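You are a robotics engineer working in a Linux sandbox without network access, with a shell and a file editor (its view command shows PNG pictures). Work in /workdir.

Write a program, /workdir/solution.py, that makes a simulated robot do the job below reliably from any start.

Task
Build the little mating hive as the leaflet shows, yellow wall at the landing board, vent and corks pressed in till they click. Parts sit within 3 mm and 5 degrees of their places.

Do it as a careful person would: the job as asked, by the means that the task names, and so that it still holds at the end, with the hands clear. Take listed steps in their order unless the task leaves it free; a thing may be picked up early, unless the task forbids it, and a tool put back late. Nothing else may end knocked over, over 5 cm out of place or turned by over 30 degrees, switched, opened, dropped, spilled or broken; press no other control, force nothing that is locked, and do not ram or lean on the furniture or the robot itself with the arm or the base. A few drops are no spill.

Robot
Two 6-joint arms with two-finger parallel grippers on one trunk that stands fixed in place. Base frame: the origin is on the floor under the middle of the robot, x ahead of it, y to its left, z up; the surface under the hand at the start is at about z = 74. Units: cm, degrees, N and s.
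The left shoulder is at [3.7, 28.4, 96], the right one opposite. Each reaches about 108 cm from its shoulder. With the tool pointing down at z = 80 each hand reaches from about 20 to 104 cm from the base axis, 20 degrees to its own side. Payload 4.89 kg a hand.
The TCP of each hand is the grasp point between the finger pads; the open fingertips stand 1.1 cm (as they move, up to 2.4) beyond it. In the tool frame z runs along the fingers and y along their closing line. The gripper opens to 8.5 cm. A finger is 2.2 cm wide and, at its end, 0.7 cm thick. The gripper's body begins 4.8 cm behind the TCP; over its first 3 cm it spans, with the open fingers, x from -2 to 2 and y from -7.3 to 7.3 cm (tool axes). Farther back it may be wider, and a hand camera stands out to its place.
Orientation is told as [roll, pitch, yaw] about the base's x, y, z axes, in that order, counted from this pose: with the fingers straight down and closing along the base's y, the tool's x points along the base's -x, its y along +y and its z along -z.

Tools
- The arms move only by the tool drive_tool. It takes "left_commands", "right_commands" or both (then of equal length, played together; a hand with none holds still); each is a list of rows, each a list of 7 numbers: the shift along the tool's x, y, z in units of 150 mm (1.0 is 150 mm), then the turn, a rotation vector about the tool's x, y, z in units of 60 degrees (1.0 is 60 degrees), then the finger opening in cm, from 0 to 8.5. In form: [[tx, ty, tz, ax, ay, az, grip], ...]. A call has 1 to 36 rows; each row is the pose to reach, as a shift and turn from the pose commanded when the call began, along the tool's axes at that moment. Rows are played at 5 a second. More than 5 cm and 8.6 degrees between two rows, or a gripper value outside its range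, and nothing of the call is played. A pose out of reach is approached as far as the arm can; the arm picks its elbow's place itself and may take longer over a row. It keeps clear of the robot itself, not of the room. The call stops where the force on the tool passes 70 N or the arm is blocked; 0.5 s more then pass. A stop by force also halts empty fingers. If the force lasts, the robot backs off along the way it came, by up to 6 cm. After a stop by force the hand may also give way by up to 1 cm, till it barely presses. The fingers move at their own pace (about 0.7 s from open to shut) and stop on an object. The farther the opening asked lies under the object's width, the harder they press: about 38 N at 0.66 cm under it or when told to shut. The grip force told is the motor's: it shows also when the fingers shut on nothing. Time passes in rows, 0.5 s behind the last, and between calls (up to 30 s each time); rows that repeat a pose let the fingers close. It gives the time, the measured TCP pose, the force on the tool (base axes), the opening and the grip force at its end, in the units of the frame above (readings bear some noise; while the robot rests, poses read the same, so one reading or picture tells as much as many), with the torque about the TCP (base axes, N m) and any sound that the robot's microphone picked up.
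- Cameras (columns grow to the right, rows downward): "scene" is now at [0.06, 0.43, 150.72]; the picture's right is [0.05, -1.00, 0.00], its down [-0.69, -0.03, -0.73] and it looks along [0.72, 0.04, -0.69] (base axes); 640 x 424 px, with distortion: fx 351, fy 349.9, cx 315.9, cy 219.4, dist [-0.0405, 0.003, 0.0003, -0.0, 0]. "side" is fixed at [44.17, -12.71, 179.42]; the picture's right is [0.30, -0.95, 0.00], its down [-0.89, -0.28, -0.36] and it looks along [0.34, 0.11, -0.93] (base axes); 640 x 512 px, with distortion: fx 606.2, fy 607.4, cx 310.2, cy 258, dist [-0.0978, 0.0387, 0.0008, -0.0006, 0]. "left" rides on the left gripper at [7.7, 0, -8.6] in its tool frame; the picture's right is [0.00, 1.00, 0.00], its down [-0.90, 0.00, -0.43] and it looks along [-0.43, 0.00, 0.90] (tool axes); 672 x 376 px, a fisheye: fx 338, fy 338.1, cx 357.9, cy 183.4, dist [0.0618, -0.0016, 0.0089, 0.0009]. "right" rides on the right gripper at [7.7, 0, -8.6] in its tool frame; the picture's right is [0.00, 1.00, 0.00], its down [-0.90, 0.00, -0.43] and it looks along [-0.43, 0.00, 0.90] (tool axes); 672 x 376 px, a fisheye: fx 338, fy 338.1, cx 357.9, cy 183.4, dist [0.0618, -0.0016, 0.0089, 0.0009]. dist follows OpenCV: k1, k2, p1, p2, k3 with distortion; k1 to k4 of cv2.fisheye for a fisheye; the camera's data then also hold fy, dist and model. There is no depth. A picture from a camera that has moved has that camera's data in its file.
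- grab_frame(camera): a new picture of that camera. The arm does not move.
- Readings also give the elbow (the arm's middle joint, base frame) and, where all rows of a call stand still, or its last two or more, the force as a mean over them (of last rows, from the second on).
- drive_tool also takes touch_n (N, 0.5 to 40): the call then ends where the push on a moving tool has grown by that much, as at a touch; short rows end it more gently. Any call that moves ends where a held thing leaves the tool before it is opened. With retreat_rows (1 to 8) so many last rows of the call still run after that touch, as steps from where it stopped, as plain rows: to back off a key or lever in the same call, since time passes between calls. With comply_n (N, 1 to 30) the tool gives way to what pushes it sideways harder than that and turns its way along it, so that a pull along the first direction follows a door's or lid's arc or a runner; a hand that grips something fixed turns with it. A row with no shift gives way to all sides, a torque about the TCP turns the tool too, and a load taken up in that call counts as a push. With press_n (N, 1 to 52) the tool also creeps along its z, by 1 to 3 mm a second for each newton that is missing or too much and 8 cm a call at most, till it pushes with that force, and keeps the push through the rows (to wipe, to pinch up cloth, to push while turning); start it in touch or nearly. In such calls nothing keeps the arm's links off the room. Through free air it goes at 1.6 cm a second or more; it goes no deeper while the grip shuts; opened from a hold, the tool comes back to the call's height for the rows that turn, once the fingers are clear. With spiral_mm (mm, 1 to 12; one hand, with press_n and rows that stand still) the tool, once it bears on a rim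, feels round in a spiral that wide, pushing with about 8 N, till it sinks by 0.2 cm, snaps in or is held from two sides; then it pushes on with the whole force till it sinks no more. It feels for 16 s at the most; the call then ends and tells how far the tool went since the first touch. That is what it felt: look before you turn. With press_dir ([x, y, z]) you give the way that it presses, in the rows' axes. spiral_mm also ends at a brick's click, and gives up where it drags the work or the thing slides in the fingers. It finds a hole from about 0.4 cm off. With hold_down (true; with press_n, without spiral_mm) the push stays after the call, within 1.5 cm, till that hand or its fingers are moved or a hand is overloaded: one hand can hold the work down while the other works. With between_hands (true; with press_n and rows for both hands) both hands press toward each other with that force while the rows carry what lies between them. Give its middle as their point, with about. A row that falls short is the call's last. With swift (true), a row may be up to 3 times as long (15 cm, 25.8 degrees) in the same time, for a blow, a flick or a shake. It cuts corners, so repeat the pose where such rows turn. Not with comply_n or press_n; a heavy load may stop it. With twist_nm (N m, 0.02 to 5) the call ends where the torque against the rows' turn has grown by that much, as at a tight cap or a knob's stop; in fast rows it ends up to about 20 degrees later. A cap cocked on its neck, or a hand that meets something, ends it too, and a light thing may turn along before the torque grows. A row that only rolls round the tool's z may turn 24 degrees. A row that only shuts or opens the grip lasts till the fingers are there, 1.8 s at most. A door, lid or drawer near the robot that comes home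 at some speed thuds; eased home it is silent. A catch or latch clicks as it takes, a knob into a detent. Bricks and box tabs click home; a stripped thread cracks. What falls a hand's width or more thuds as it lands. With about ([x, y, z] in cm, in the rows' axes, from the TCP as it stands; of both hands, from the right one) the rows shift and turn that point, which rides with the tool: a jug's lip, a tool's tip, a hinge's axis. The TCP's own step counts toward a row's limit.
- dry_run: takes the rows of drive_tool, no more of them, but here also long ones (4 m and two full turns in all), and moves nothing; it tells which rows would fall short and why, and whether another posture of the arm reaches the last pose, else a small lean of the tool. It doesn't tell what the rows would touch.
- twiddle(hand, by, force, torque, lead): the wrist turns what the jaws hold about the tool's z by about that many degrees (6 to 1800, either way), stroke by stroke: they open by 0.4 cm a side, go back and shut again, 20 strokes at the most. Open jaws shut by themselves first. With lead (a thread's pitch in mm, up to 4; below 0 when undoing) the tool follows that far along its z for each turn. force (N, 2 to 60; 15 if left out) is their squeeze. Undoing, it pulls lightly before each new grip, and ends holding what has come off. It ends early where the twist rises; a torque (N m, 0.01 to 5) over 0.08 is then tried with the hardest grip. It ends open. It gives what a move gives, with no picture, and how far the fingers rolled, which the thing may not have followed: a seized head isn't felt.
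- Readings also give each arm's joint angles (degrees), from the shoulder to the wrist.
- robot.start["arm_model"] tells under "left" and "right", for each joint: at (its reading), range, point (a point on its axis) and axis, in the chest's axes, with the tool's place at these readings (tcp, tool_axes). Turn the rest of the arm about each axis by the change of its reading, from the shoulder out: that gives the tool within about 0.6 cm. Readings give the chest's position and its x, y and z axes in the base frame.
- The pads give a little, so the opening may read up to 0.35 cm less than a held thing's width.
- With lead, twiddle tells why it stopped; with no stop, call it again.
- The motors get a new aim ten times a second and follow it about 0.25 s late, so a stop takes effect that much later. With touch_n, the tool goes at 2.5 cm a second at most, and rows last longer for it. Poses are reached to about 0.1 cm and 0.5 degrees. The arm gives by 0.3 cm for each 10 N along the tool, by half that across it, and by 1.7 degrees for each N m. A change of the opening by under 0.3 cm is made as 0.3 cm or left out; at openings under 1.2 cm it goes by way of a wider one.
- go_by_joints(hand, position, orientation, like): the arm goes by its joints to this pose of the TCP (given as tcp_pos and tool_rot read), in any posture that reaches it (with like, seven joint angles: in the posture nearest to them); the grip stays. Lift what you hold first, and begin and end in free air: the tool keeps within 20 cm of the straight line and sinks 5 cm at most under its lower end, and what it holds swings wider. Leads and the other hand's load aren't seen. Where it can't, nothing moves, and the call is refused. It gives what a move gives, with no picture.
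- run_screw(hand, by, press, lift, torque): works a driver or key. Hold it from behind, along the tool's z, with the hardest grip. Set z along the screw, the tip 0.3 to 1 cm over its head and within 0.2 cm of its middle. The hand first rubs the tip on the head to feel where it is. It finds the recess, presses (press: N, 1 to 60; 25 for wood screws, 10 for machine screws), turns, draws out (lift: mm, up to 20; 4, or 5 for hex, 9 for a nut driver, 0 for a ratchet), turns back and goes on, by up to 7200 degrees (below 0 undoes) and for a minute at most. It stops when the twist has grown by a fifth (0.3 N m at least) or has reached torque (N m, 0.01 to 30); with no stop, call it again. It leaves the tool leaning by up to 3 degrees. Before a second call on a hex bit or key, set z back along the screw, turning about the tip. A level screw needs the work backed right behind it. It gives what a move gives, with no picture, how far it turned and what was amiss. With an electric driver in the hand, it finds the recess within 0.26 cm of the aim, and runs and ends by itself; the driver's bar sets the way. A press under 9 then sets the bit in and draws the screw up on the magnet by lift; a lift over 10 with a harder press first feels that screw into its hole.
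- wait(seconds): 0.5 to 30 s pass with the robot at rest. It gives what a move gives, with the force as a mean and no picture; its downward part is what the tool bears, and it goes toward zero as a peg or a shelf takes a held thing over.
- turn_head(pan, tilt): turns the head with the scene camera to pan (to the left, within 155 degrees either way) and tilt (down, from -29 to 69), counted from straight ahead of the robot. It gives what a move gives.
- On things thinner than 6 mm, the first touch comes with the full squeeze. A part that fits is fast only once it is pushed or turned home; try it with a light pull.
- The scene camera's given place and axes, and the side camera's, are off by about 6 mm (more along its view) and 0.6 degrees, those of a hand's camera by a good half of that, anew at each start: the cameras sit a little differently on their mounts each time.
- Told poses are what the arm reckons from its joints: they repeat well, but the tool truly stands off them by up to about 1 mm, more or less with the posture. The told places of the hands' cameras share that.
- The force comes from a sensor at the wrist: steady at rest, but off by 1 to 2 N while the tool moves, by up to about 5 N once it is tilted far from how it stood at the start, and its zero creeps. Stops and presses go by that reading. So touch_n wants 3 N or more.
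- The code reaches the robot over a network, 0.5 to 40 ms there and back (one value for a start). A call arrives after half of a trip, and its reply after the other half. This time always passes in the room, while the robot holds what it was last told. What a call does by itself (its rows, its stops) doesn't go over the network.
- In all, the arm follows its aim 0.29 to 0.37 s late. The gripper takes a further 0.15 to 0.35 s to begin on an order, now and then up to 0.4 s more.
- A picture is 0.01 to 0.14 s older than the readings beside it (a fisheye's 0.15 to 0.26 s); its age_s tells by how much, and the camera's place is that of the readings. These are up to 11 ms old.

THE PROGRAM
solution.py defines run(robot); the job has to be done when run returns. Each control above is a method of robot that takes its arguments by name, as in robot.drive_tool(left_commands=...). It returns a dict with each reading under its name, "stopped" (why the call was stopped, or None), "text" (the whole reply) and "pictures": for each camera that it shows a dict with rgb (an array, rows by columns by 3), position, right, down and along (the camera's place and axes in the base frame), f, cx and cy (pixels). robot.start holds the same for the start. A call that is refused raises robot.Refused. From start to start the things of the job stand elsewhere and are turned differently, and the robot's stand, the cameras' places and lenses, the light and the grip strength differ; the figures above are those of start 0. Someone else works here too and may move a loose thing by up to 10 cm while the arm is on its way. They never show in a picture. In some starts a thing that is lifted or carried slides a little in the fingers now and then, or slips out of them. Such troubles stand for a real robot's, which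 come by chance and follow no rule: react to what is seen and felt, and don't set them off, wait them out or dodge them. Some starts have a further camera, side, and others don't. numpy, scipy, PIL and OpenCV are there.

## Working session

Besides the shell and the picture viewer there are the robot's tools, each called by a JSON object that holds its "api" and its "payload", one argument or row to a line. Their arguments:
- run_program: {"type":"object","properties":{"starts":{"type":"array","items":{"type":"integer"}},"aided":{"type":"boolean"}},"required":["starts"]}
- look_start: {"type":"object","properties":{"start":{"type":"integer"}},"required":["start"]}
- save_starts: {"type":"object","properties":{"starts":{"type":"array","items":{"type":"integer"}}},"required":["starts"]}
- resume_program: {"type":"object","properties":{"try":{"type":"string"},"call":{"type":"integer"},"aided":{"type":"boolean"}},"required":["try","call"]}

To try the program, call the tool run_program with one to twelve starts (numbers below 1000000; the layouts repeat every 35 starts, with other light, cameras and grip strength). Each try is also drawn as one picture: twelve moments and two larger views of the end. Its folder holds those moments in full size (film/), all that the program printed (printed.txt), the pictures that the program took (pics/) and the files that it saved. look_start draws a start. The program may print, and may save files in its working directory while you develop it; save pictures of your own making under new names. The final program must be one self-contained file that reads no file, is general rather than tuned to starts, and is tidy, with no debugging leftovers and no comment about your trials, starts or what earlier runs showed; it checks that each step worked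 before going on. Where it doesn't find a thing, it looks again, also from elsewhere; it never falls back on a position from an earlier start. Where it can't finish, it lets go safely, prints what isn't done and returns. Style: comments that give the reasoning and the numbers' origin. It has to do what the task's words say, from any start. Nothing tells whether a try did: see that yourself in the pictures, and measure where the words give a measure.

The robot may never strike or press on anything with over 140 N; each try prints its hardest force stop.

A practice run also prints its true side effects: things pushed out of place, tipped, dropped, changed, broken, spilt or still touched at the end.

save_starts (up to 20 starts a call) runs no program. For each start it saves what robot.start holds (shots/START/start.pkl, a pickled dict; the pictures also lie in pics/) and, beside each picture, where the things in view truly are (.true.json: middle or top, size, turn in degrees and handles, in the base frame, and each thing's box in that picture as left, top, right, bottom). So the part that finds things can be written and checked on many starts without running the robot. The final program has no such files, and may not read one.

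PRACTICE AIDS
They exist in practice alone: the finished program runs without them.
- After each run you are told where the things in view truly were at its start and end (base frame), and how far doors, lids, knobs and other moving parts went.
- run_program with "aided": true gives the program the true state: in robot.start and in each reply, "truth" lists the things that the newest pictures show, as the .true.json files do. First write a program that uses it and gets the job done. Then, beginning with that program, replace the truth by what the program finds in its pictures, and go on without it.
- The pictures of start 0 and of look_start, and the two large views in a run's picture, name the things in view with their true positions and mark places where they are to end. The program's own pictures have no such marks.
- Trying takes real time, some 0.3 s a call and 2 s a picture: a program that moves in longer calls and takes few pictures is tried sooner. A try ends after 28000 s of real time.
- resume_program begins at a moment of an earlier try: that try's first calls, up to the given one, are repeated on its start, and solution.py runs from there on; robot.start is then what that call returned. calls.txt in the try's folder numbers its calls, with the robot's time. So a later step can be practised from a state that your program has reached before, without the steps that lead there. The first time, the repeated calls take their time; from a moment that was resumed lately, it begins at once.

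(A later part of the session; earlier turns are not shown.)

{"api": "run_program", "payload": {
  "starts": [16,21,24,25],
  "aided": true
}}

```text
start 16: the program ran to its end; ended at 1737 s after 818 calls; force stops 0; side effects: nuc floor on the floor; nuc end on the floor; nuc end on the floor; nuc vent on the floor; picture: runs/017_start16/film.png
truly, at the start (base frame, cm): hive floor middle [89.2, 10.4, 80.9], turned -102.0 degrees; yellow front wall middle [89.2, -10.3, 79.3], turned 180.0 degrees; white long wall middle [89.2, -6.1, 79.3], turned -180.0 degrees; end wall middle [82.8, -14.9, 79.3], turned -90.0 degrees; end wall middle [95.6, -14.9, 79.3], turned -90.0 degrees; comb frame middle [92.0, -21.8, 80.0], turned -90.0 degrees; comb frame middle [92.0, -25.4, 80.0], turned -90.0 degrees; comb frame middle [92.0, -29.0, 80.0], turned -90.0 degrees; comb frame middle [92.0, -32.6, 80.0], turned -90.0 degrees; queen excluder middle [80.8, -27.2, 79.4], turned 0.0 degrees; feeder tub middle [69.6, -15.8, 78.7], turned -126.0 degrees; entrance gate middle [70.2, -4.0, 77.2], turned -90.0 degrees; crown board middle [90.2, 32.3, 75.1], turned -1.0 degrees; hive roof middle [88.2, 49.1, 76.9], turned 5.0 degrees; vent insert middle [69.8, 8.7, 75.0], turned 102.0 degrees; cork stopper middle [74.8, 29.0, 75.0], turned -100.0 degrees
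truly, at the end (base frame, cm): hive floor middle [47.9, -8.5, 6.9], turned 133.0 degrees; yellow front wall middle [89.2, -10.3, 79.3], turned 180.0 degrees; white long wall middle [65.3, 48.1, 78.8], turned -90.0 degrees; end wall middle [39.7, -1.9, 6.4], turned -47.0 degrees; end wall middle [54.0, -17.1, 6.4], turned 133.0 degrees; comb frame middle [92.0, -21.8, 80.0], turned -90.0 degrees; comb frame middle [92.0, -25.4, 80.0], turned -90.0 degrees; comb frame middle [92.0, -29.0, 80.0], turned -90.0 degrees; comb frame middle [92.0, -32.6, 80.0], turned -90.0 degrees; queen excluder middle [80.8, -27.2, 79.4], turned 0.0 degrees; feeder tub middle [69.6, -15.8, 78.7], turned -126.0 degrees; entrance gate middle [70.2, -4.0, 77.2], turned -90.0 degrees; crown board middle [90.2, 32.4, 75.1], turned -2.0 degrees; hive roof middle [88.2, 49.1, 76.9], turned 5.0 degrees; vent insert middle [49.2, -12.0, 1.9], turned 55.0 degrees; cork stopper middle [73.1, 31.3, 75.0], turned -162.0 degrees
the end wall does not go in
the end wall does not go in
the end wall does not go in
the end wall does not go in
the floor is not where it should be
cannot find the floor
cannot find the floor
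cannot find the floor
cannot find the floor
Not built in: white wall, yellow wall, gate, feeder, excluder, frame, frame, frame, frame, crown board, cork, cork, roof

start 21: the program ran to its end; ended at 1041 s after 488 calls; force stops 0; side effects: none; picture: runs/017_start21/film.png
truly, at the start (base frame, cm): hive floor middle [86.1, 10.9, 80.9], turned 102.0 degrees; yellow front wall middle [84.2, -10.3, 79.3], turned 180.0 degrees; white long wall middle [84.2, -6.1, 79.3], turned -180.0 degrees; end wall middle [77.8, -14.9, 79.3], turned -90.0 degrees; end wall middle [90.6, -14.9, 79.3], turned -90.0 degrees; comb frame middle [87.0, -21.8, 80.0], turned -90.0 degrees; comb frame middle [87.0, -25.4, 80.0], turned -90.0 degrees; comb frame middle [87.0, -29.0, 80.0], turned -90.0 degrees; comb frame middle [87.0, -32.6, 80.0], turned -90.0 degrees; queen excluder middle [75.8, -27.2, 79.4], turned 0.0 degrees; feeder tub middle [65.4, -23.4, 78.7], turned -136.0 degrees; entrance gate middle [65.2, -4.0, 77.2], turned -90.0 degrees; crown board middle [84.2, 31.9, 75.1], turned 0.0 degrees; hive roof middle [82.7, 47.5, 76.9], turned 0.0 degrees; vent insert middle [69.6, -6.9, 75.0], turned 103.0 degrees; cork stopper middle [63.4, 36.4, 75.0], turned 91.0 degrees
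truly, at the end (base frame, cm): hive floor middle [71.0, 12.5, 80.9], turned -180.0 degrees; yellow front wall middle [71.1, 17.1, 80.4], turned -180.0 degrees; white long wall middle [71.1, 5.3, 80.4], turned -180.0 degrees; end wall middle [60.5, 10.9, 80.4], turned 0.0 degrees; end wall middle [81.5, 10.9, 80.4], turned 0.0 degrees; comb frame middle [79.3, 11.0, 81.0], turned 0.0 degrees; comb frame middle [76.1, 11.0, 81.0], turned 0.0 degrees; comb frame middle [67.8, 9.3, 85.9], turned 0.0 degrees; comb frame middle [87.0, -32.6, 80.0], turned -90.0 degrees; queen excluder middle [67.2, 10.9, 80.4], turned 0.0 degrees; feeder tub middle [63.6, 10.8, 80.3], turned -180.0 degrees; entrance gate middle [74.4, 17.4, 78.4], turned 0.0 degrees; crown board middle [84.2, 31.9, 75.1], turned 0.0 degrees; hive roof middle [82.7, 47.5, 76.9], turned 0.0 degrees; vent insert middle [74.4, 11.0, 75.9], turned 133.0 degrees; cork stopper middle [63.4, 36.4, 75.0], turned 91.0 degrees
the part slipped out of the right hand
cannot find the frame
cannot find the frame
cannot find the frame
cannot find the frame
Not built in: frame, frame, crown board, cork, cork, roof

start 24: the program ran to its end; ended at 961 s after 452 calls; force stops 0; side effects: none; picture: runs/017_start24/film.png
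truly, at the start (base frame, cm): hive floor middle [80.7, 6.7, 80.9], turned -85.0 degrees; yellow front wall middle [84.2, -15.3, 79.3], turned -180.0 degrees; white long wall middle [84.2, -11.1, 79.3], turned -180.0 degrees; end wall middle [77.8, -19.9, 79.3], turned -90.0 degrees; end wall middle [90.6, -19.9, 79.3], turned -90.0 degrees; comb frame middle [87.0, -26.8, 80.0], turned -90.0 degrees; comb frame middle [87.0, -30.4, 80.0], turned -90.0 degrees; comb frame middle [87.0, -34.0, 80.0], turned -90.0 degrees; comb frame middle [87.0, -37.6, 80.0], turned -90.0 degrees; queen excluder middle [75.8, -32.2, 79.4], turned 0.0 degrees; feeder tub middle [64.9, -21.4, 78.7], turned 171.0 degrees; entrance gate middle [65.2, -9.0, 77.2], turned -90.0 degrees; crown board middle [84.2, 26.9, 75.1], turned 0.0 degrees; hive roof middle [81.5, 44.3, 76.9], turned 3.0 degrees; vent insert middle [67.1, 1.2, 75.0], turned -63.0 degrees; cork stopper middle [66.2, 20.2, 75.0], turned 137.0 degrees
truly, at the end (base frame, cm): hive floor middle [71.5, 7.1, 80.9], turned 177.0 degrees; yellow front wall middle [71.6, 11.6, 80.4], turned 177.0 degrees; white long wall middle [71.2, -0.1, 80.4], turned 177.0 degrees; end wall middle [60.9, 6.0, 80.4], turned -3.0 degrees; end wall middle [81.9, 5.1, 80.4], turned -3.0 degrees; comb frame middle [87.0, -26.8, 80.0], turned -90.0 degrees; comb frame middle [87.0, -30.4, 80.0], turned -90.0 degrees; comb frame middle [87.0, -34.0, 80.0], turned -90.0 degrees; comb frame middle [87.0, -37.6, 80.0], turned -90.0 degrees; queen excluder middle [75.8, -32.2, 79.4], turned 0.0 degrees; feeder tub middle [64.9, -21.4, 78.7], turned 171.0 degrees; entrance gate middle [65.4, 45.0, 74.2], turned -89.0 degrees; crown board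 middle [84.2, 26.9, 75.1], turned 0.0 degrees; hive roof middle [81.5, 44.3, 76.9], turned 3.0 degrees; vent insert middle [74.8, 5.4, 75.9], turned -66.0 degrees; cork stopper middle [66.2, 20.2, 75.0], turned 137.0 degrees
the part slipped out of the right hand
the end wall has turned in the fingers
the gate does not go in
the gate is not where it should be
cannot find the gate
cannot find the gate
cannot find the gate
Not built in: gate, feeder, excluder, frame, frame, frame, frame, crown board, cork, cork, roof

start 25: the program ran to its end; ended at 290 s after 130 calls; force stops 0; side effects: none; picture: runs/017_start25/film.png
truly, at the start (base frame, cm): hive floor middle [82.6, 15.9, 80.9], turned -87.0 degrees; yellow front wall middle [84.2, -5.3, 79.3], turned 180.0 degrees; white long wall middle [84.2, -1.1, 79.3], turned -180.0 degrees; end wall middle [77.8, -9.9, 79.3], turned -90.0 degrees; end wall middle [90.6, -9.9, 79.3], turned -90.0 degrees; comb frame middle [87.0, -16.8, 80.0], turned -90.0 degrees; comb frame middle [87.0, -20.4, 80.0], turned -90.0 degrees; comb frame middle [87.0, -24.0, 80.0], turned -90.0 degrees; comb frame middle [87.0, -27.6, 80.0], turned -90.0 degrees; queen excluder middle [75.8, -22.2, 79.4], turned 0.0 degrees; feeder tub middle [66.4, -18.3, 78.7], turned 99.0 degrees; entrance gate middle [65.2, 1.0, 77.2], turned -90.0 degrees; crown board middle [79.7, 36.0, 75.1], turned 0.0 degrees; hive roof middle [79.8, 54.0, 76.9], turned 3.0 degrees; vent insert middle [66.6, 12.0, 75.0], turned -110.0 degrees; cork stopper middle [68.3, 19.1, 75.0], turned -70.0 degrees
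truly, at the end (base frame, cm): hive floor middle [82.6, 15.9, 80.9], turned -87.0 degrees; yellow front wall middle [84.2, -5.3, 79.3], turned 180.0 degrees; white long wall middle [84.2, -1.1, 79.3], turned -180.0 degrees; end wall middle [77.8, -9.9, 79.3], turned -90.0 degrees; end wall middle [90.6, -9.9, 79.3], turned -90.0 degrees; comb frame middle [87.0, -16.8, 80.0], turned -90.0 degrees; comb frame middle [87.0, -20.4, 80.0], turned -90.0 degrees; comb frame middle [87.0, -24.0, 80.0], turned -90.0 degrees; comb frame middle [87.0, -27.6, 80.0], turned -90.0 degrees; queen excluder middle [75.8, -22.2, 79.4], turned 0.0 degrees; feeder tub middle [75.0, -44.7, 76.4], turned -73.0 degrees; entrance gate middle [65.2, 1.0, 77.2], turned -90.0 degrees; crown board middle [79.7, 36.0, 75.1], turned 0.0 degrees; hive roof middle [79.8, 54.0, 76.9], turned 3.0 degrees; vent insert middle [66.6, 12.0, 75.0], turned -110.0 degrees; cork stopper middle [68.3, 19.1, 75.0], turned -70.0 degrees
the part slipped out of the right hand
cannot find the feeder
cannot find the feeder
cannot find the feeder
cannot find the feeder
Not built in: vent, end wall, end wall, white wall, yellow wall, gate, feeder, excluder, frame, frame, frame, frame, crown board, cork, cork, roof
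```

```bash
cd /workdir; ls; ls runs | tail -30; wc -l src/*.py
```

```text
dev
pics
py
runs
shots
solution.py
src
start0
tmp
013_start11
013_start2
013_start3
013_start4
013_start5
013_start6
013_start7
013_start8
013_start9
014_start8
015_start12
015_start13
015_start14
015_start15
015_start16
015_start17
015_start18
015_start19
015_start20
015_start21
015_start22
015_start23
016_start16
016_start21
016_start24
016_start25
017_start16
017_start21
017_start24
017_start25
   16 src/00_head.py
  127 src/10_geometry.py
  135 src/20_parts.py
  188 src/30_arm.py
  156 src/40_vision.py
  174 src/50_finding.py
  128 src/60_bench.py
  280 src/70_planning.py
  535 src/80_job.py
 1739 total
```

```bash
cd /workdir; cat src/00_head.py src/10_geometry.py src/20_parts.py
```

```text
"""Builds the mating hive of the leaflet with two arms and their hand cameras.

Units are cm, degrees and N.  A pose is a 4 x 4 matrix.
"""
import copy
import functools
import itertools
import re

import cv2
import numpy as np
from scipy.linalg import block_diag
from scipy.spatial import KDTree
from scipy.spatial.transform import Rotation

TABLE = 74.0                                # height of the table top, as the task gives it


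# ---------------------------------------------------------------- geometry

def frame(x=0., y=0., z=0., yaw=0., pitch=0., roll=0.):
    pose = np.eye(4)
    if yaw or pitch or roll:
        pose[:3, :3] = Rotation.from_euler('xyz', [roll, pitch, yaw], degrees=True).as_matrix()
    pose[:3, 3] = x, y, z
    return pose


def screw(motion):
    """The pose that a shift and a rotation vector (six numbers) stand for."""
    pose = np.eye(4)
    pose[:3, :3] = Rotation.from_rotvec(np.array(motion[3:], float), degrees=True).as_matrix()
    pose[:3, 3] = motion[:3]
    return pose


def between(first, second):
    """The shift and rotation vector that lead from one pose to another, in the first one's axes."""
    step = inverse(first) @ second
    return np.r_[step[:3, 3], Rotation.from_matrix(step[:3, :3]).as_rotvec(degrees=True)]


def inverse(pose):
    return np.linalg.inv(pose)


def carry(pose, points):
    return np.asarray(points, float) @ pose[:3, :3].T + pose[:3, 3]


def shifted(pose, shift):
    pose = pose.copy()
    pose[..., :3, 3] += shift
    return pose


def raised(pose, height):
    return shifted(pose, [0, 0, height])


def heading(pose):
    return np.degrees(np.arctan2(pose[..., 1, 0], pose[..., 0, 0]))


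def wrap(angle):
    return (angle + 180) % 360 - 180


def norm(vectors):
    return np.linalg.norm(vectors, axis=-1)


def unit(vectors):
    return vectors / np.maximum(norm(vectors), 1e-9)[..., None]


def dot(first, second):
    return np.sum(first * second, axis=-1)


def box(x0, x1, y0, y1, z0, z1):
    return [[min(x0, x1), min(y0, y1), z0], [max(x0, x1), max(y0, y1), z1]]


def mirrored(x0, x1, y0, y1, z0, z1, xs=(1, -1), ys=(1, -1)):
    return [box(a * x0, a * x1, b * y0, b * y1, z0, z1) for a in xs for b in ys]


def slab(half_x, half_y, z0, z1):
    return box(-half_x, half_x, -half_y, half_y, z0, z1)


def solids(pose, boxes):
    """Boxes of one body as rows of 15 numbers: middle, half sizes and axes, in the pose's parent frame."""
    boxes = np.asarray(boxes, float).reshape(-1, 2, 3)
    return np.hstack([carry(pose, boxes.mean(1)), (boxes[:, 1] - boxes[:, 0]) / 2,
                      np.tile(pose[:3, :3].T.ravel(), (len(boxes), 1))])


def joined(groups):
    return np.vstack([np.zeros((0, 15)), *groups])


def clearance(first, second, enough=3.0):
    """The least room between two sets of solids (separating axes; below 0 where they overlap)."""
    def spans(rows):
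        return np.einsum('ni,nij->nj', rows[:, 3:6], abs(rows[:, 6:].reshape(-1, 3, 3)))

    apart = abs(first[:, None, :3] - second[None, :, :3]) - spans(first)[:, None] - spans(second)[None]
    i, j = np.nonzero(apart.max(2) < enough)
    if not len(i):
        return enough
    a, b = first[i], second[j]
    axes_a, axes_b = a[:, 6:].reshape(-1, 3, 3), b[:, 6:].reshape(-1, 3, 3)
    crossed = np.cross(axes_a[:, :, None], axes_b[:, None]).reshape(-1, 9, 3)
    axes = np.concatenate([axes_a, axes_b, unit(crossed) * (norm(crossed) > 1e-3)[..., None]], 1)
    room = (abs(dot(axes, (a[:, :3] - b[:, :3])[:, None]))
            - dot(abs(axes @ axes_a.transpose(0, 2, 1)), a[:, None, 3:6])
            - dot(abs(axes @ axes_b.transpose(0, 2, 1)), b[:, None, 3:6]))
    room[norm(axes) < 0.5] = -np.inf
    return min(enough, room.max(1).min())


def depths(eye, ways, rows):
    """How far one gets from the eye along each way (unit vectors) before meeting one of the solids."""
    nearest = np.full(len(ways), 1e4)
    middles = rows[:, :3] - eye
    # Only the ways that meet a solid's bounding ball need the exact test.
    tangents = dot(middles, middles) - dot(rows[:, 3:6], rows[:, 3:6])
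    way, row = np.nonzero(ways @ middles.T > np.where(tangents > 0, np.sqrt(abs(tangents)), -np.inf))
    axes = rows[:, 6:].reshape(-1, 3, 3)
    middle, half = np.einsum('nij,nj->ni', axes, middles)[row], rows[row, 3:6]
    speed = np.einsum('nij,nj->ni', axes[row], ways[way]) + 1e-9
    one, other = (middle - half) / speed, (middle + half) / speed
    enter, leave = np.minimum(one, other).max(1), np.maximum(one, other).min(1)
    met = (enter < leave) & (leave > 0)
    np.minimum.at(nearest, way[met], enter[met])
    return nearest


def hidden(eye, points, rows):
    """Which points lie behind one of the solids, seen from the eye."""
    return depths(eye, unit(points - eye), rows) < norm(points - eye)


# ---------------------------------------------------------------- the parts
# All sizes were measured in the hand cameras' pictures.  A part's frame has its origin under
# the middle of its foot, x along its length and z up.  The floor's frame is the hive's: the
# landing board lies at -y and the feeder's rib at +x.

DECK, RIM, POST_TOP = 1.6, 11.2, 13.8       # tops of the floor plate, the walls and the posts
FRAME_NOTCHES, EXCLUDER_NOTCH = (-8.2, -5.0, -1.8, 1.4), 3.8
ENTRANCE = -3.4                             # x of the entrance, the gate and the vent's hole


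class Shape:
    """Boxes and upright discs (x, y, radius, bottom, top), with round holes (x, y, radius, top).

    The edges are sampled once: each sample has a place, a direction and the normals of the two
    faces that meet in it.
    """

    def __init__(self, boxes=(), discs=(), holes=(), rounded=False, spacing=0.3, least=1):
        self.boxes = np.array(list(boxes) + [box(x - r, x + r, y - r, y + r, z0, z1) for x, y, r, z0, z1 in discs])
        cores = [box(x - 0.7 * r, x + 0.7 * r, y - 0.7 * r, y + 0.7 * r, z0, z1) for x, y, r, z0, z1 in discs]
        self.opaque = np.array(list(boxes) + cores)
        self.discs, self.holes, self.round = discs, holes, not boxes
        self.low, self.high = self.boxes[:, 0].min(0), self.boxes[:, 1].max(0)
        samples = []
        for corners, way, ends in itertools.product(np.array(boxes, float), range(2 if rounded else 3),
                                                    itertools.product((0, 1), (0, 1))):
            axes = np.eye(3)[[way, (way + 1) % 3, (way + 2) % 3]]
            start = dot(axes, corners[[0, *ends]]) @ axes
            length = (corners[1] - corners[0])[way]
            for along in np.linspace(0, length, 2 * max(least, int(length / spacing)) + 1)[1::2]:
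                samples.append([start + along * axes[0], axes[0], axes[1] * (2 * ends[0] - 1), axes[2] * (2 * ends[1] - 1)])
        rings = [(x, y, r, z, 1, up) for x, y, r, z0, z1 in discs for z, up in ((z0, -1), (z1, 1))]
        for x, y, r, z, outward, up in rings + [(*hole, -1, 1) for hole in holes]:
            for angle in np.linspace(0, 2 * np.pi, 48, endpoint=False):
                spoke = np.array([np.cos(angle), np.sin(angle), 0])
                samples.append([[x, y, z] + r * spoke, [-spoke[1], spoke[0], 0], outward * spoke, [0, 0, up]])
        samples = np.array(samples, float)
        place, _, one, other = samples.transpose(1, 0, 2)
        # Where a neighbouring box carries a face on, there is no edge to see.
        self.edges = samples[~np.any([self.contains(place + 0.06 * side)
                                      for side in (one - other, other - one, one + other)], 0)]

    def contains(self, points):
        points = points[..., None, :]
        inside = ((points >= self.opaque[:, 0]) & (points <= self.opaque[:, 1])).all(-1).any(-1)
        for x, y, r, z0, z1 in self.discs:
            inside |= (norm(points[..., 0, :2] - [x, y]) < r) & (points[..., 0, 2] >= z0) & (points[..., 0, 2] <= z1)
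        for x, y, r, _ in self.holes:
            inside &= norm(points[..., 0, :2] - [x, y]) > r
        return inside

    def plus(self, other, pose):
        """This shape with another one built in, which stands square to it."""
        both = copy.copy(self)
        both.boxes = np.vstack([self.boxes, np.sort(carry(pose, other.boxes), 1)])
        both.opaque = np.vstack([self.opaque, np.sort(carry(pose, other.opaque), 1)])
        edges = other.edges @ pose[:3, :3].T
        edges[:, 0] += pose[:3, 3]
        both.edges = np.vstack([self.edges, edges])
        return both


def long_wall(front):
    """A long wall with notches for the frames and the excluder; the front one has entrance and rails."""
    cuts = [x + side * 0.91 for x in FRAME_NOTCHES for side in (-1, 1)] + [EXCLUDER_NOTCH - 0.36, EXCLUDER_NOTCH + 0.36]
    teeth = [box(x0, x1, -0.5, 0.5, 8.7, 9.6) for x0, x1 in np.reshape([-9.85, *cuts, 9.85], (-1, 2))]
    if not front:
        return teeth + [slab(9.85, 0.5, 0, 8.7)]
    return teeth + [slab(9.85, 0.5, 1.3, 8.7), box(-9.85, -5.3, -0.5, 0.5, 0, 1.3), box(-1.4, 9.85, -0.5, 0.5, 0, 1.3),
                    box(-6.5, -5.6, -1.3, -0.5, 0, 4.0), box(-1.2, -0.3, -1.3, -0.5, 0, 4.0)]


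SHAPES = {
    'floor': Shape([slab(11.6, 6.8, 0.4, DECK), box(-7.6, 0.8, -9.8, -6.8, 0.4, DECK), box(4.4, 4.83, -4, 4, DECK, 2.4),
                    *mirrored(9.95, 11.6, 5.15, 6.8, DECK, POST_TOP), *mirrored(9.35, 9.95, 6.25, 6.8, DECK, POST_TOP),
                    *mirrored(11.05, 11.6, 4.55, 5.15, DECK, POST_TOP), *mirrored(9.35, 9.95, 4.55, 5.15, DECK, POST_TOP)],
                   holes=[(ENTRANCE, 0, 1.52, DECK)]),
    'vent': Shape(discs=[(0, 0, 1.45, 0, 0.6), (0, 0, 2.0, 0.6, 0.9), (0, 0, 0.8, 0.9, 2.0)]),
    'end wall': Shape([slab(5.05, 0.5, 0, 9.6)], least=10),
    'yellow wall': Shape(long_wall(True)),
    'white wall': Shape(long_wall(False)),
    'gate': Shape([box(-2.7, 2.7, -0.2, 0.2, 0.9, 5.6), *mirrored(1.2, 2.7, -0.2, 0.2, 0, 0.9, ys=(1,))], spacing=0.15),
    'feeder': Shape([*mirrored(-4.4, 4.4, 2.15, 2.4, 0, 8.8, xs=(1,)), *mirrored(4.15, 4.4, -2.15, 2.15, 0, 8.8, ys=(1,)),
                     slab(4.15, 0.5, 0.3, 9.4)], rounded=True),
    'excluder': Shape([slab(5.1, 0.3, 0, 8.6), slab(6.2, 0.3, 8.6, 9.5)]),
    'frame': Shape([slab(6.2, 0.85, 7.5, 8.4), *mirrored(4.2, 4.9, -0.8, 0.8, 0, 7.5, ys=(1,)), slab(4.2, 0.2, 0, 7.5)]),
    'crown board': Shape([slab(9.25, 6.2, 0, 0.7), *mirrored(9.25, 11.0, -4.45, 4.45, 0, 0.7, ys=(1,)), slab(0.8, 4.5, 0.7, 2.2)],
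                         holes=[(-5, 0, 1.2, 0.7), (5, 0, 1.2, 0.7)]),
    'cork': Shape(discs=[(0, 0, 1.15, 0, 0.6), (0, 0, 1.5, 0.6, 2.0)]),
    'roof': Shape([slab(12.45, 7.65, 0, 3.75), slab(3.95, 0.85, 3.75, 5.75)]),
}

# The racks that hold the parts which cannot stand alone; a rack's bottom is the table.
RACKS = {
    'end wall': [slab(4.5, 1.6, -0.5, 2.0)], 'gate': [slab(3.7, 1.5, -0.4, 1.6)],
    'yellow wall': [slab(9.3, 1.6, -0.5, 2.0)], 'white wall': [slab(9.3, 1.6, -0.5, 2.0)],
    'excluder': [*mirrored(5.3, 6.6, -2.0, 2.0, -0.7, 8.6, ys=(1,)), slab(5.3, 2.0, -0.7, -0.1)],
    'frame': [*mirrored(5.3, 6.6, -1.8, 1.8, -1.8, 7.5, ys=(1,)), slab(5.3, 1.8, -1.8, -1.0)],
}

# The leaflet's steps from 2 on: each part with its place in the hive.
STEPS = [('vent', frame(ENTRANCE, 0, DECK - 0.6)),
         ('end wall', frame(10.5, 0, DECK, 90)), ('end wall', frame(-10.5, 0, DECK, 90)),
         ('white wall', frame(0, 5.7, DECK)), ('yellow wall', frame(0, -5.7, DECK)),
         ('gate', frame(ENTRANCE, -6.45, DECK)), ('feeder', frame(7.4, 0, DECK, 90)),
         ('excluder', frame(EXCLUDER_NOTCH, 0, RIM - 9.5, 90)),
         *[('frame', frame(x, 0, RIM - 8.4, 90)) for x in FRAME_NOTCHES],
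         ('crown board', frame(0, 0, RIM)), ('cork', frame(5, 0, RIM + 0.1)), ('cork', frame(-5, 0, RIM + 0.1)),
         ('roof', frame(0, 0, POST_TOP - 3.0))]

# The heights of a part's foot at which it may catch on its way down: post tops, rim, rails, notches, rib, holes.
ENTRIES = {
    'vent': (DECK,), 'end wall': (POST_TOP,), 'white wall': (POST_TOP,), 'yellow wall': (POST_TOP,),
    'gate': (DECK + 4.0,), 'feeder': (POST_TOP, RIM, 2.4), 'excluder': (RIM, RIM - 8.6), 'frame': (RIM, RIM - 7.5),
    'crown board': (POST_TOP,), 'cork': (RIM + 0.7,), 'roof': (POST_TOP,),
}


class Part:
    """A part and where it is.  While an arm holds it, its pose is the one in that arm's tool frame."""

    def __init__(self, name, pose, shape=None, arm=None):
        self.name, self.pose, self.arm = name, pose, arm
        self.shape = shape or SHAPES[name]
        self.support = self.hits = 0.0      # the share and the number of its edge samples that the last fit found
        self.home = pose                    # where it stood before it was last taken
        self.grip, self.clicked = None, False

    def seen_from(self, view):
        return view.tools[self.arm] @ self.pose if self.arm else self.pose

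    def solids(self):
        return solids(self.pose, self.shape.boxes)
```

```bash
cd /workdir; cat src/30_arm.py src/40_vision.py
```

```text
# ---------------------------------------------------------------- arm and hand

DOWN = np.diag([-1., 1., -1., 1.])          # the tool's axes with roll, pitch and yaw at zero
EYE = np.array([7.7, 0., -8.6])             # the hand camera in the tool frame
SHOULDER = np.array([6., 42., 96.])         # where the left arm's first two axes cross (arm_model)
WRIST_TO_TCP, WRIST_LINK, WRIST_OFFSET = 24.2, 10.0, 12.7      # from arm_model
STRETCH = 81.4                              # upper arm and forearm make 81.7; the elbow keeps a bend
TWIST = 168.0                               # the last joint ends at 175


def tool(x, y, z, yaw=0., tilt=0.):
    """A tool pose.  A positive tilt points the fingers away from the camera's side."""
    return frame(x, y, z, yaw, -tilt) @ DOWN


def fingertip(gap):
    """How far the tips stand beyond the TCP: they swing on 5.9 cm links, from 2.4 shut to 1.1 open."""
    return np.sqrt(5.9 ** 2 - (gap / 2 - 0.5) ** 2) - 3.47


def finger_boxes(gap):
    """Pads, finger backs and links in the tool frame, measured in pictures of the other hand."""
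    inner, tip = gap / 2, fingertip(gap)
    both = dict(xs=(1,), ys=(1, -1))
    return (mirrored(-1.1, 1.1, inner, inner + 0.65, tip - 3.75, tip, **both)
            + mirrored(-0.8, 0.8, inner + 0.65, inner + 1.25, tip - 3.75, tip - 0.65, **both)
            + mirrored(-1.35, 1.35, inner + 0.1, inner + 3.0, tip - 5.5, tip - 3.5, **both))


def hand_boxes(gap):
    """The whole hand: fingers, linkage, palm, body, the plug on one side and the camera on the other."""
    return finger_boxes(gap) + [
        *mirrored(-1.9, 1.9, gap / 2, 6.0 + 0.15 * gap, -8.0, fingertip(gap) - 5.2, xs=(1,)),
        slab(2.0, 6.0 + 0.15 * gap, -10.0, -4.8), slab(3.8, 4.2, -24.0, -9.5),
        box(-5.6, -3.0, -2.0, 2.0, -12.0, -7.9), box(6.2, 9.9, -4.5, 4.5, -12.5, -8.0)]


def posture(side, poses):
    """Inverse kinematics as far as planning needs it, for one pose or many.

    Gives the distance that upper arm and forearm span, the last joint's angle, the middle of
    the wrist and the horizontal axis that the shoulder, elbow and first wrist joint share.
    """
    sign = 1 if side == 'left' else -1
    along = poses[..., :3, 2]
    wrist = poses[..., :3, 3] - WRIST_TO_TCP * along
    out = wrist - SHOULDER * [1, sign, 1]
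    azimuth = np.arctan2(out[..., 1], out[..., 0]) + sign * np.arcsin(
        WRIST_OFFSET / np.maximum(norm(out[..., :2]), WRIST_OFFSET))
    axis = np.stack([-np.sin(azimuth), np.cos(azimuth), 0 * azimuth], -1)
    link = unit(np.cross(along, axis))
    stretch = norm(out - WRIST_LINK * link + sign * WRIST_OFFSET * axis)
    back = -poses[..., :3, 0]
    twist = np.degrees(np.arctan2(dot(back, np.cross(link, along)), dot(back, link)))
    return stretch, twist, wrist - WRIST_LINK * link, sign * axis


def spare_reach(side, poses):
    """By how many cm the arm could reach farther; below 0 where a pose is out of its range."""
    stretch, twist, _, _ = posture(side, poses)
    return np.minimum(STRETCH - stretch, TWIST - abs(twist))


def arm_solids(side, pose, gap):
    """The hand and the wrist's housings (12 cm thick), which come low when the tool tilts outward."""
    _, _, wrist, axis = posture(side, pose)
    housing = frame(*wrist, yaw=np.degrees(np.arctan2(axis[1], axis[0])))
    return joined([solids(pose, hand_boxes(gap)), solids(housing, [box(-6, 18, -6, 6, -6, 6)])])


def blend(first, second, turn, count):
    """Poses along a straight line, turning about the vertical by the given angle on the way."""
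    start, end = Rotation.from_matrix(first[:3, :3]), Rotation.from_matrix(second[:3, :3])
    rest = (start.inv() * Rotation.from_euler('z', -turn, degrees=True) * end).as_rotvec()
    share = np.linspace(0, 1, count + 1)[1:, None]
    poses = np.tile(np.eye(4), (count, 1, 1))
    poses[:, :3, :3] = (Rotation.from_euler('z', share * turn, degrees=True) * start
                        * Rotation.from_rotvec(share * rest)).as_matrix()
    poses[:, :3, 3] = first[:3, 3] + share * (second[:3, 3] - first[:3, 3])
    return poses


def line(side, first, second, step=4.5):
    """Rows from one pose to another, turning the way round that the last joint allows."""
    def bearing(pose):
        _, twist, _, axis = posture(side, pose)
        forward = np.degrees(np.arctan2(axis[1], axis[0])) - (90 if side == 'left' else -90)
        return wrap(forward) + twist

    swing = (second @ inverse(first))[:3, :3]
    turn = np.degrees(np.arctan2(swing[1, 0] - swing[0, 1], swing[0, 0] + swing[1, 1]))
    turn += 360 * round((bearing(second) - bearing(first) - turn) / 360)
    lean = norm(between(frame(yaw=turn) @ first, second)[3:])
    count = max(norm(second[:3, 3] - first[:3, 3]) / step, np.hypot(turn, 1.5 * lean) / 7.5)
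    return list(blend(first, second, turn, int(count) + 1))


class Trouble(Exception):
    """A step did not go as it should."""


class Arm:
    """One arm: keeps the pose it was told to take, as the rows of a call count from there."""

    def __init__(self, robot, side):
        self.robot, self.side = robot, side
        self.holding = 0.0                  # the width of what the fingers hold
        self.heard = set()
        self.note(robot.start)
        self.aim = self.pose
        self.opening = min(8.5, self.gap)
        self.mount = np.zeros(6)            # how the camera sits off its told place
        self.cast = None                    # the table's hue in this camera

    def note(self, reply):
        roll, pitch, yaw = reply[self.side + '_tool_rot']
        self.pose = frame(*reply[self.side + '_tcp_pos'], yaw, pitch, roll) @ DOWN
        self.force = np.array(reply.get(self.side + '_mean force', reply[self.side + '_contact_force']), float)
        self.torque = np.array(reply[self.side + '_wrist_torque'], float)
        self.gap = reply[self.side + '_finger_gap']
        self.stopped = reply['stopped']
        self.heard.update(re.findall(r'\w+', ' '.join(re.findall(r'heard: (.*)', reply['text']))))

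    def play(self, poses, opening=None, **options):
        """Runs through the poses.  True if nothing stopped the arm on the way."""
        if opening is not None:
            self.opening = float(np.clip(opening, 0, 8.5))
        while poses:
            rows = []
            for pose in poses[:36]:
                rows.append(between(self.aim, pose))
                if norm(rows[-1][3:]) > 130:                    # a rotation vector wraps at 180
                    break
            commands = [[*map(float, row[:3] / 15), *map(float, row[3:] / 60), self.opening] for row in rows]
            try:
                self.note(self.robot.drive_tool(**{self.side + '_commands': commands}, **options))
            except self.robot.Refused as refusal:
                raise Trouble('a move of the %s arm was refused: %s' % (self.side, refusal)) from refusal
            ended = self.stopped or 'press_n' in options
            self.aim, poses = (self.pose, []) if ended else (poses[len(rows) - 1], poses[len(rows):])
            if self.holding and (self.gap < self.holding - 0.35 or 'left the tool' in (self.stopped or '')):
                self.holding = 0.0
                raise Trouble('the part slipped out of the %s hand' % self.side)
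        return not self.stopped

    def move(self, pose, opening=None, step=4.5, rest=1, **options):
        return self.play(line(self.side, self.aim, pose, step) + [pose] * rest, opening, **options)

    def recount(self):
        """In free air the arm stands within 0.1 cm and 0.5 degrees of its aim.  If not, a stop or a press has shifted the aim."""
        error = between(self.aim, self.pose)
        lost = norm(error[:3]) > 0.13 or norm(error[3:]) > 0.6
        if lost:
            self.aim = self.pose
        return lost

    def sweep(self, poses, opening=None):
        """A move through free air, which nothing should stop.  It ends at rest, so that a picture can follow."""
        goal = poses[-1]
        for _ in range(3):
            if not self.play(poses + [goal] * 4, opening):
                break
            self.recount()
            if norm(between(goal, self.aim)[:3]) < 0.7:
                return
            poses = line(self.side, self.aim, goal, 2.0)
        raise Trouble('the %s arm did not arrive: %s' % (self.side, self.stopped))

    def rise(self, height):
        self.sweep(line(self.side, self.aim, raised(self.aim, height), 2.0))

    def line_up(self, pose):
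        """A short, exact move in free air."""
        for _ in range(2):
            if not self.move(pose, step=2.0, rest=2) or not self.recount():
                break

    def grasp(self, width):
        """Shuts the fingers.  True if they stop at that width; the pads give by up to 0.35 cm."""
        self.play([self.aim], 0)
        self.holding = self.gap if -0.4 < self.gap - width < 0.25 else 0.0
        return self.holding > 0

    def release(self, opening):
        self.holding = 0.0
        self.play([self.aim], opening)


# ---------------------------------------------------------------- pictures

class View:
    """One picture of a hand's fisheye camera, with the tools' poses at that moment."""

    def __init__(self, arm, picture, arms):
        self.arm, self.gap, self.picture = arm, arm.gap, picture
        self.tools = {each: each.pose for each in arms}
        self.hands = joined([solids(arm.pose, hand_boxes(arm.gap)[:-1])]
                            + [arm_solids(other.side, other.pose, other.gap) for other in arms if other is not arm])
        self.mount = np.zeros(6)            # how this one picture is off, beyond the camera's mount
        self.image = cv2.GaussianBlur(picture['rgb'].astype(np.float32), (0, 0), 0.6)
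        self.told = frame(*picture['position'])
        axes = np.stack([picture['right'], picture['down'], picture['along']], 1)
        self.told[:3, :3] = Rotation.from_matrix(axes).as_matrix()

    def camera(self):
        return self.told @ screw(self.arm.mount + self.mount)

    def pixels(self, points):
        """Projects points that are given in the camera's frame."""
        lens = self.picture
        radius = np.maximum(norm(points[..., :2]), 1e-9)
        angle = np.arctan2(radius, points[..., 2])
        scale = angle * np.polyval([*lens['dist'][::-1], 1], angle ** 2) / radius
        return points[..., :2] * scale[..., None] * [lens['f'], lens['fy']] + [lens['cx'], lens['cy']]

    def project(self, points):
        return self.pixels(carry(inverse(self.camera()), points))

    def inside(self, pixels, margin=6):
        return ((pixels > margin) & (pixels < np.array(self.image.shape[1::-1]) - 1 - margin)).all(-1)

    def depth_map(self, rows):
        """For each pixel, the distance to the nearest of the solids, their outlines widened by a few pixels."""
        lens, (height, width) = self.picture, self.image.shape[:2]
        pixels = np.stack(np.meshgrid(np.arange(1, width, 3), np.arange(1, height, 3)), -1)
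        flat = (pixels - [lens['cx'], lens['cy']]) / [lens['f'], lens['fy']]
        angle = norm(flat)
        for _ in range(5):
            angle = norm(flat) / np.polyval([*lens['dist'][::-1], 1], angle ** 2)
        rays = np.dstack([unit(flat) * np.sin(angle)[..., None], np.cos(angle)]).reshape(-1, 3)
        found = depths(self.camera()[:3, 3], rays @ self.camera()[:3, :3].T, rows).reshape(angle.shape)
        return cv2.resize(cv2.erode(found.astype(np.float32), np.ones((3, 3))), (width, height), interpolation=cv2.INTER_NEAREST)


def sample(image, pixels, method=cv2.INTER_LINEAR):
    return cv2.remap(image, pixels.astype(np.float32), None, method)


def visible_edges(view, part, others):
    """The edge samples of a part that the view shows, each with a weight."""
    pose, eye = part.seen_from(view), view.camera()[:3, 3]
    place, along, one, other = part.shape.edges.transpose(1, 0, 2)
    to_eye = unit(carry(inverse(pose), eye) - place)
    facing = np.stack([dot(to_eye, one), dot(to_eye, other)])
    points = carry(pose, place)
    index = np.nonzero((facing.max(0) > 0.1) & (abs(dot(to_eye, along)) < 0.93) & view.inside(view.project(points)))[0]
    outside = carry(pose, place + 0.07 * (one + other))
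    index = index[~hidden(eye, outside[index], joined([solids(pose, part.shape.opaque), others]))]
    # An outline shows better than a crease between two faces of one colour.
    return part.shape.edges[index], np.where(facing.min(0)[index] < 0, 1.0, 0.5)


def measure_edges(view, pose, edges, reach):
    """Looks across each edge sample for the nearest clear change of colour, up to reach pixels away.

    Gives the offsets found, their contrasts, the samples' places in the camera's frame and by how
    many pixels an offset changes for each cm that such a place moves.
    """
    relative = inverse(view.camera()) @ pose
    place = carry(relative, edges[:, 0])
    along = edges[:, 1] @ relative[:3, :3].T
    across = unit(np.cross(place, along))
    pixel = view.pixels(place)
    tangent = unit(view.pixels(place + 0.01 * along) - pixel)
    normal = tangent[:, ::-1] * [1, -1]
    slope = across * dot(view.pixels(place + 0.01 * across) - pixel, normal)[:, None] / 0.01
    steps = np.arange(-reach - 1, reach + 1.01, 0.5)
    track = pixel[:, None] + steps[:, None] * normal[:, None]
    profile = sum(sample(view.image, track + k * tangent[:, None], cv2.INTER_CUBIC) for k in (-1.5, 0, 1.5)) / 3
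    change = np.sqrt(np.mean((profile[:, 2:] - profile[:, :-2]) ** 2, 2))
    before, here, after = change[:, :-2], change[:, 1:-1], change[:, 2:]
    peaks = np.where((here > before) & (here >= after), here, 0)
    best = (np.arange(len(pixel)), (peaks * np.exp(-(steps[2:-2] / reach) ** 2)).argmax(1))
    offset = steps[2:-2][best[1]] + np.clip(
        0.25 * (before - after)[best] / np.minimum((before - 2 * here + after)[best], -1e-6), -0.25, 0.25)
    # A camera's blur spreads light into the dark, so a clear edge shows 0.3 pixels toward its dark side.
    first, last = (profile.mean(2)[best[0], np.clip(best[1] + 2 + k, 0, len(steps) - 1)] for k in (-4, 4))
    return offset - 0.3 * np.clip(3 * (first - last) / (first + last + 1), -1, 1), peaks[best], place, slope


def doubt(*sizes, about=np.eye(4)):
    """How far off a pose may be: three shifts and three turns, along the axes of a frame within the part."""
    axes, lever = about[:3, :3], np.radians(np.cross(about[:3, 3], about[:3, :3].T).T)
    return np.block([[axes, lever], [0 * axes, axes]]) * sizes


STANDING = doubt(0.7, 0.7, 0.05, 0.05, 0.05, 5.0)
EXACT = doubt(*[0.005] * 6)
MOUNT_DOUBT = doubt(0.3, 0.3, 0.3, 0.25, 0.25, 0.25)        # a camera on its mount, as the task gives it


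def fit(views, doubts, scenery, cameras=(), reaches=(6, 4, 2.5, 1.5), means=None):
    """Moves parts until their edges lie on the pictures' edges: robust least squares, coarse to fine.

    doubts maps each part to how far off its present pose (or the one in means) may be.  scenery(view, part)
    gives the solids that may hide it.  The mounts of the given cameras (arms or single views) are fitted as well.
    """
    parts = list(doubts)
    starts = means or [part.pose for part in parts]
    spreads = block_diag(*doubts.values(), *[MOUNT_DOUBT] * len(cameras))
    prior = inverse(spreads @ spreads.T)
    sights = []
    for view, (slot, part) in itertools.product(views, enumerate(parts)):
        if part.name != 'pads' or part.arm is view.arm:
            edges, weights = visible_edges(view, part, scenery(view, part))
            if len(edges):
                sights.append((view, slot, edges, weights))
    if not sights:
        for part in parts:
            part.support = part.hits = 0.0
        return
    for reach in reaches:
        terms = []
        for view, slot, edges, weights in sights:
            pose = parts[slot].seen_from(view)
            offset, contrast, place, slope = measure_edges(view, pose, edges, reach)
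            own = slope @ (inverse(view.camera()) @ pose)[:3, :3]
            rows, columns = np.hstack([own, np.radians(np.cross(edges[:, 0], own))]), np.arange(6) + 6 * slot
            for index, camera in enumerate(cameras, len(parts)):
                if camera in (view, view.arm):
                    rows = np.hstack([rows, -slope, -np.radians(np.cross(place, slope))])
                    columns = np.r_[columns, np.arange(6) + 6 * index]
            terms.append((rows, columns, offset, weights * np.clip((contrast - 2) / 12, 0, 1)))
        moved = np.concatenate([between(start, part.pose) for start, part in zip(starts, parts)] + [each.mount for each in cameras])
        step = np.zeros(len(prior))
        for _ in range(6):
            normal, pull = prior.copy(), -prior @ moved
            for rows, columns, offset, weight in terms:
                weighted = rows.T * weight / (1 + ((offset - rows @ step[columns]) / (0.3 * reach)) ** 2)
                normal[np.ix_(columns, columns)] += weighted @ rows
                pull[columns] += weighted @ offset
            step = np.linalg.solve(normal, pull)
        for part, motion in zip(parts, step.reshape(-1, 6)):
            part.pose = part.pose @ screw(motion)
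        for camera, motion in zip(cameras, step.reshape(-1, 6)[len(parts):]):
            camera.mount = camera.mount + motion
    found, expected = np.zeros((2, len(parts)))
    for (_, slot, _, weights), (rows, columns, offset, weight) in zip(sights, terms):
        found[slot] += weight @ np.exp(-(offset - rows @ step[columns]) ** 2)
        expected[slot] += weights.sum()
    for part, hits, total in zip(parts, found, expected):
        part.support, part.hits = hits / (total + 10), hits             # a handful of samples proves nothing
```

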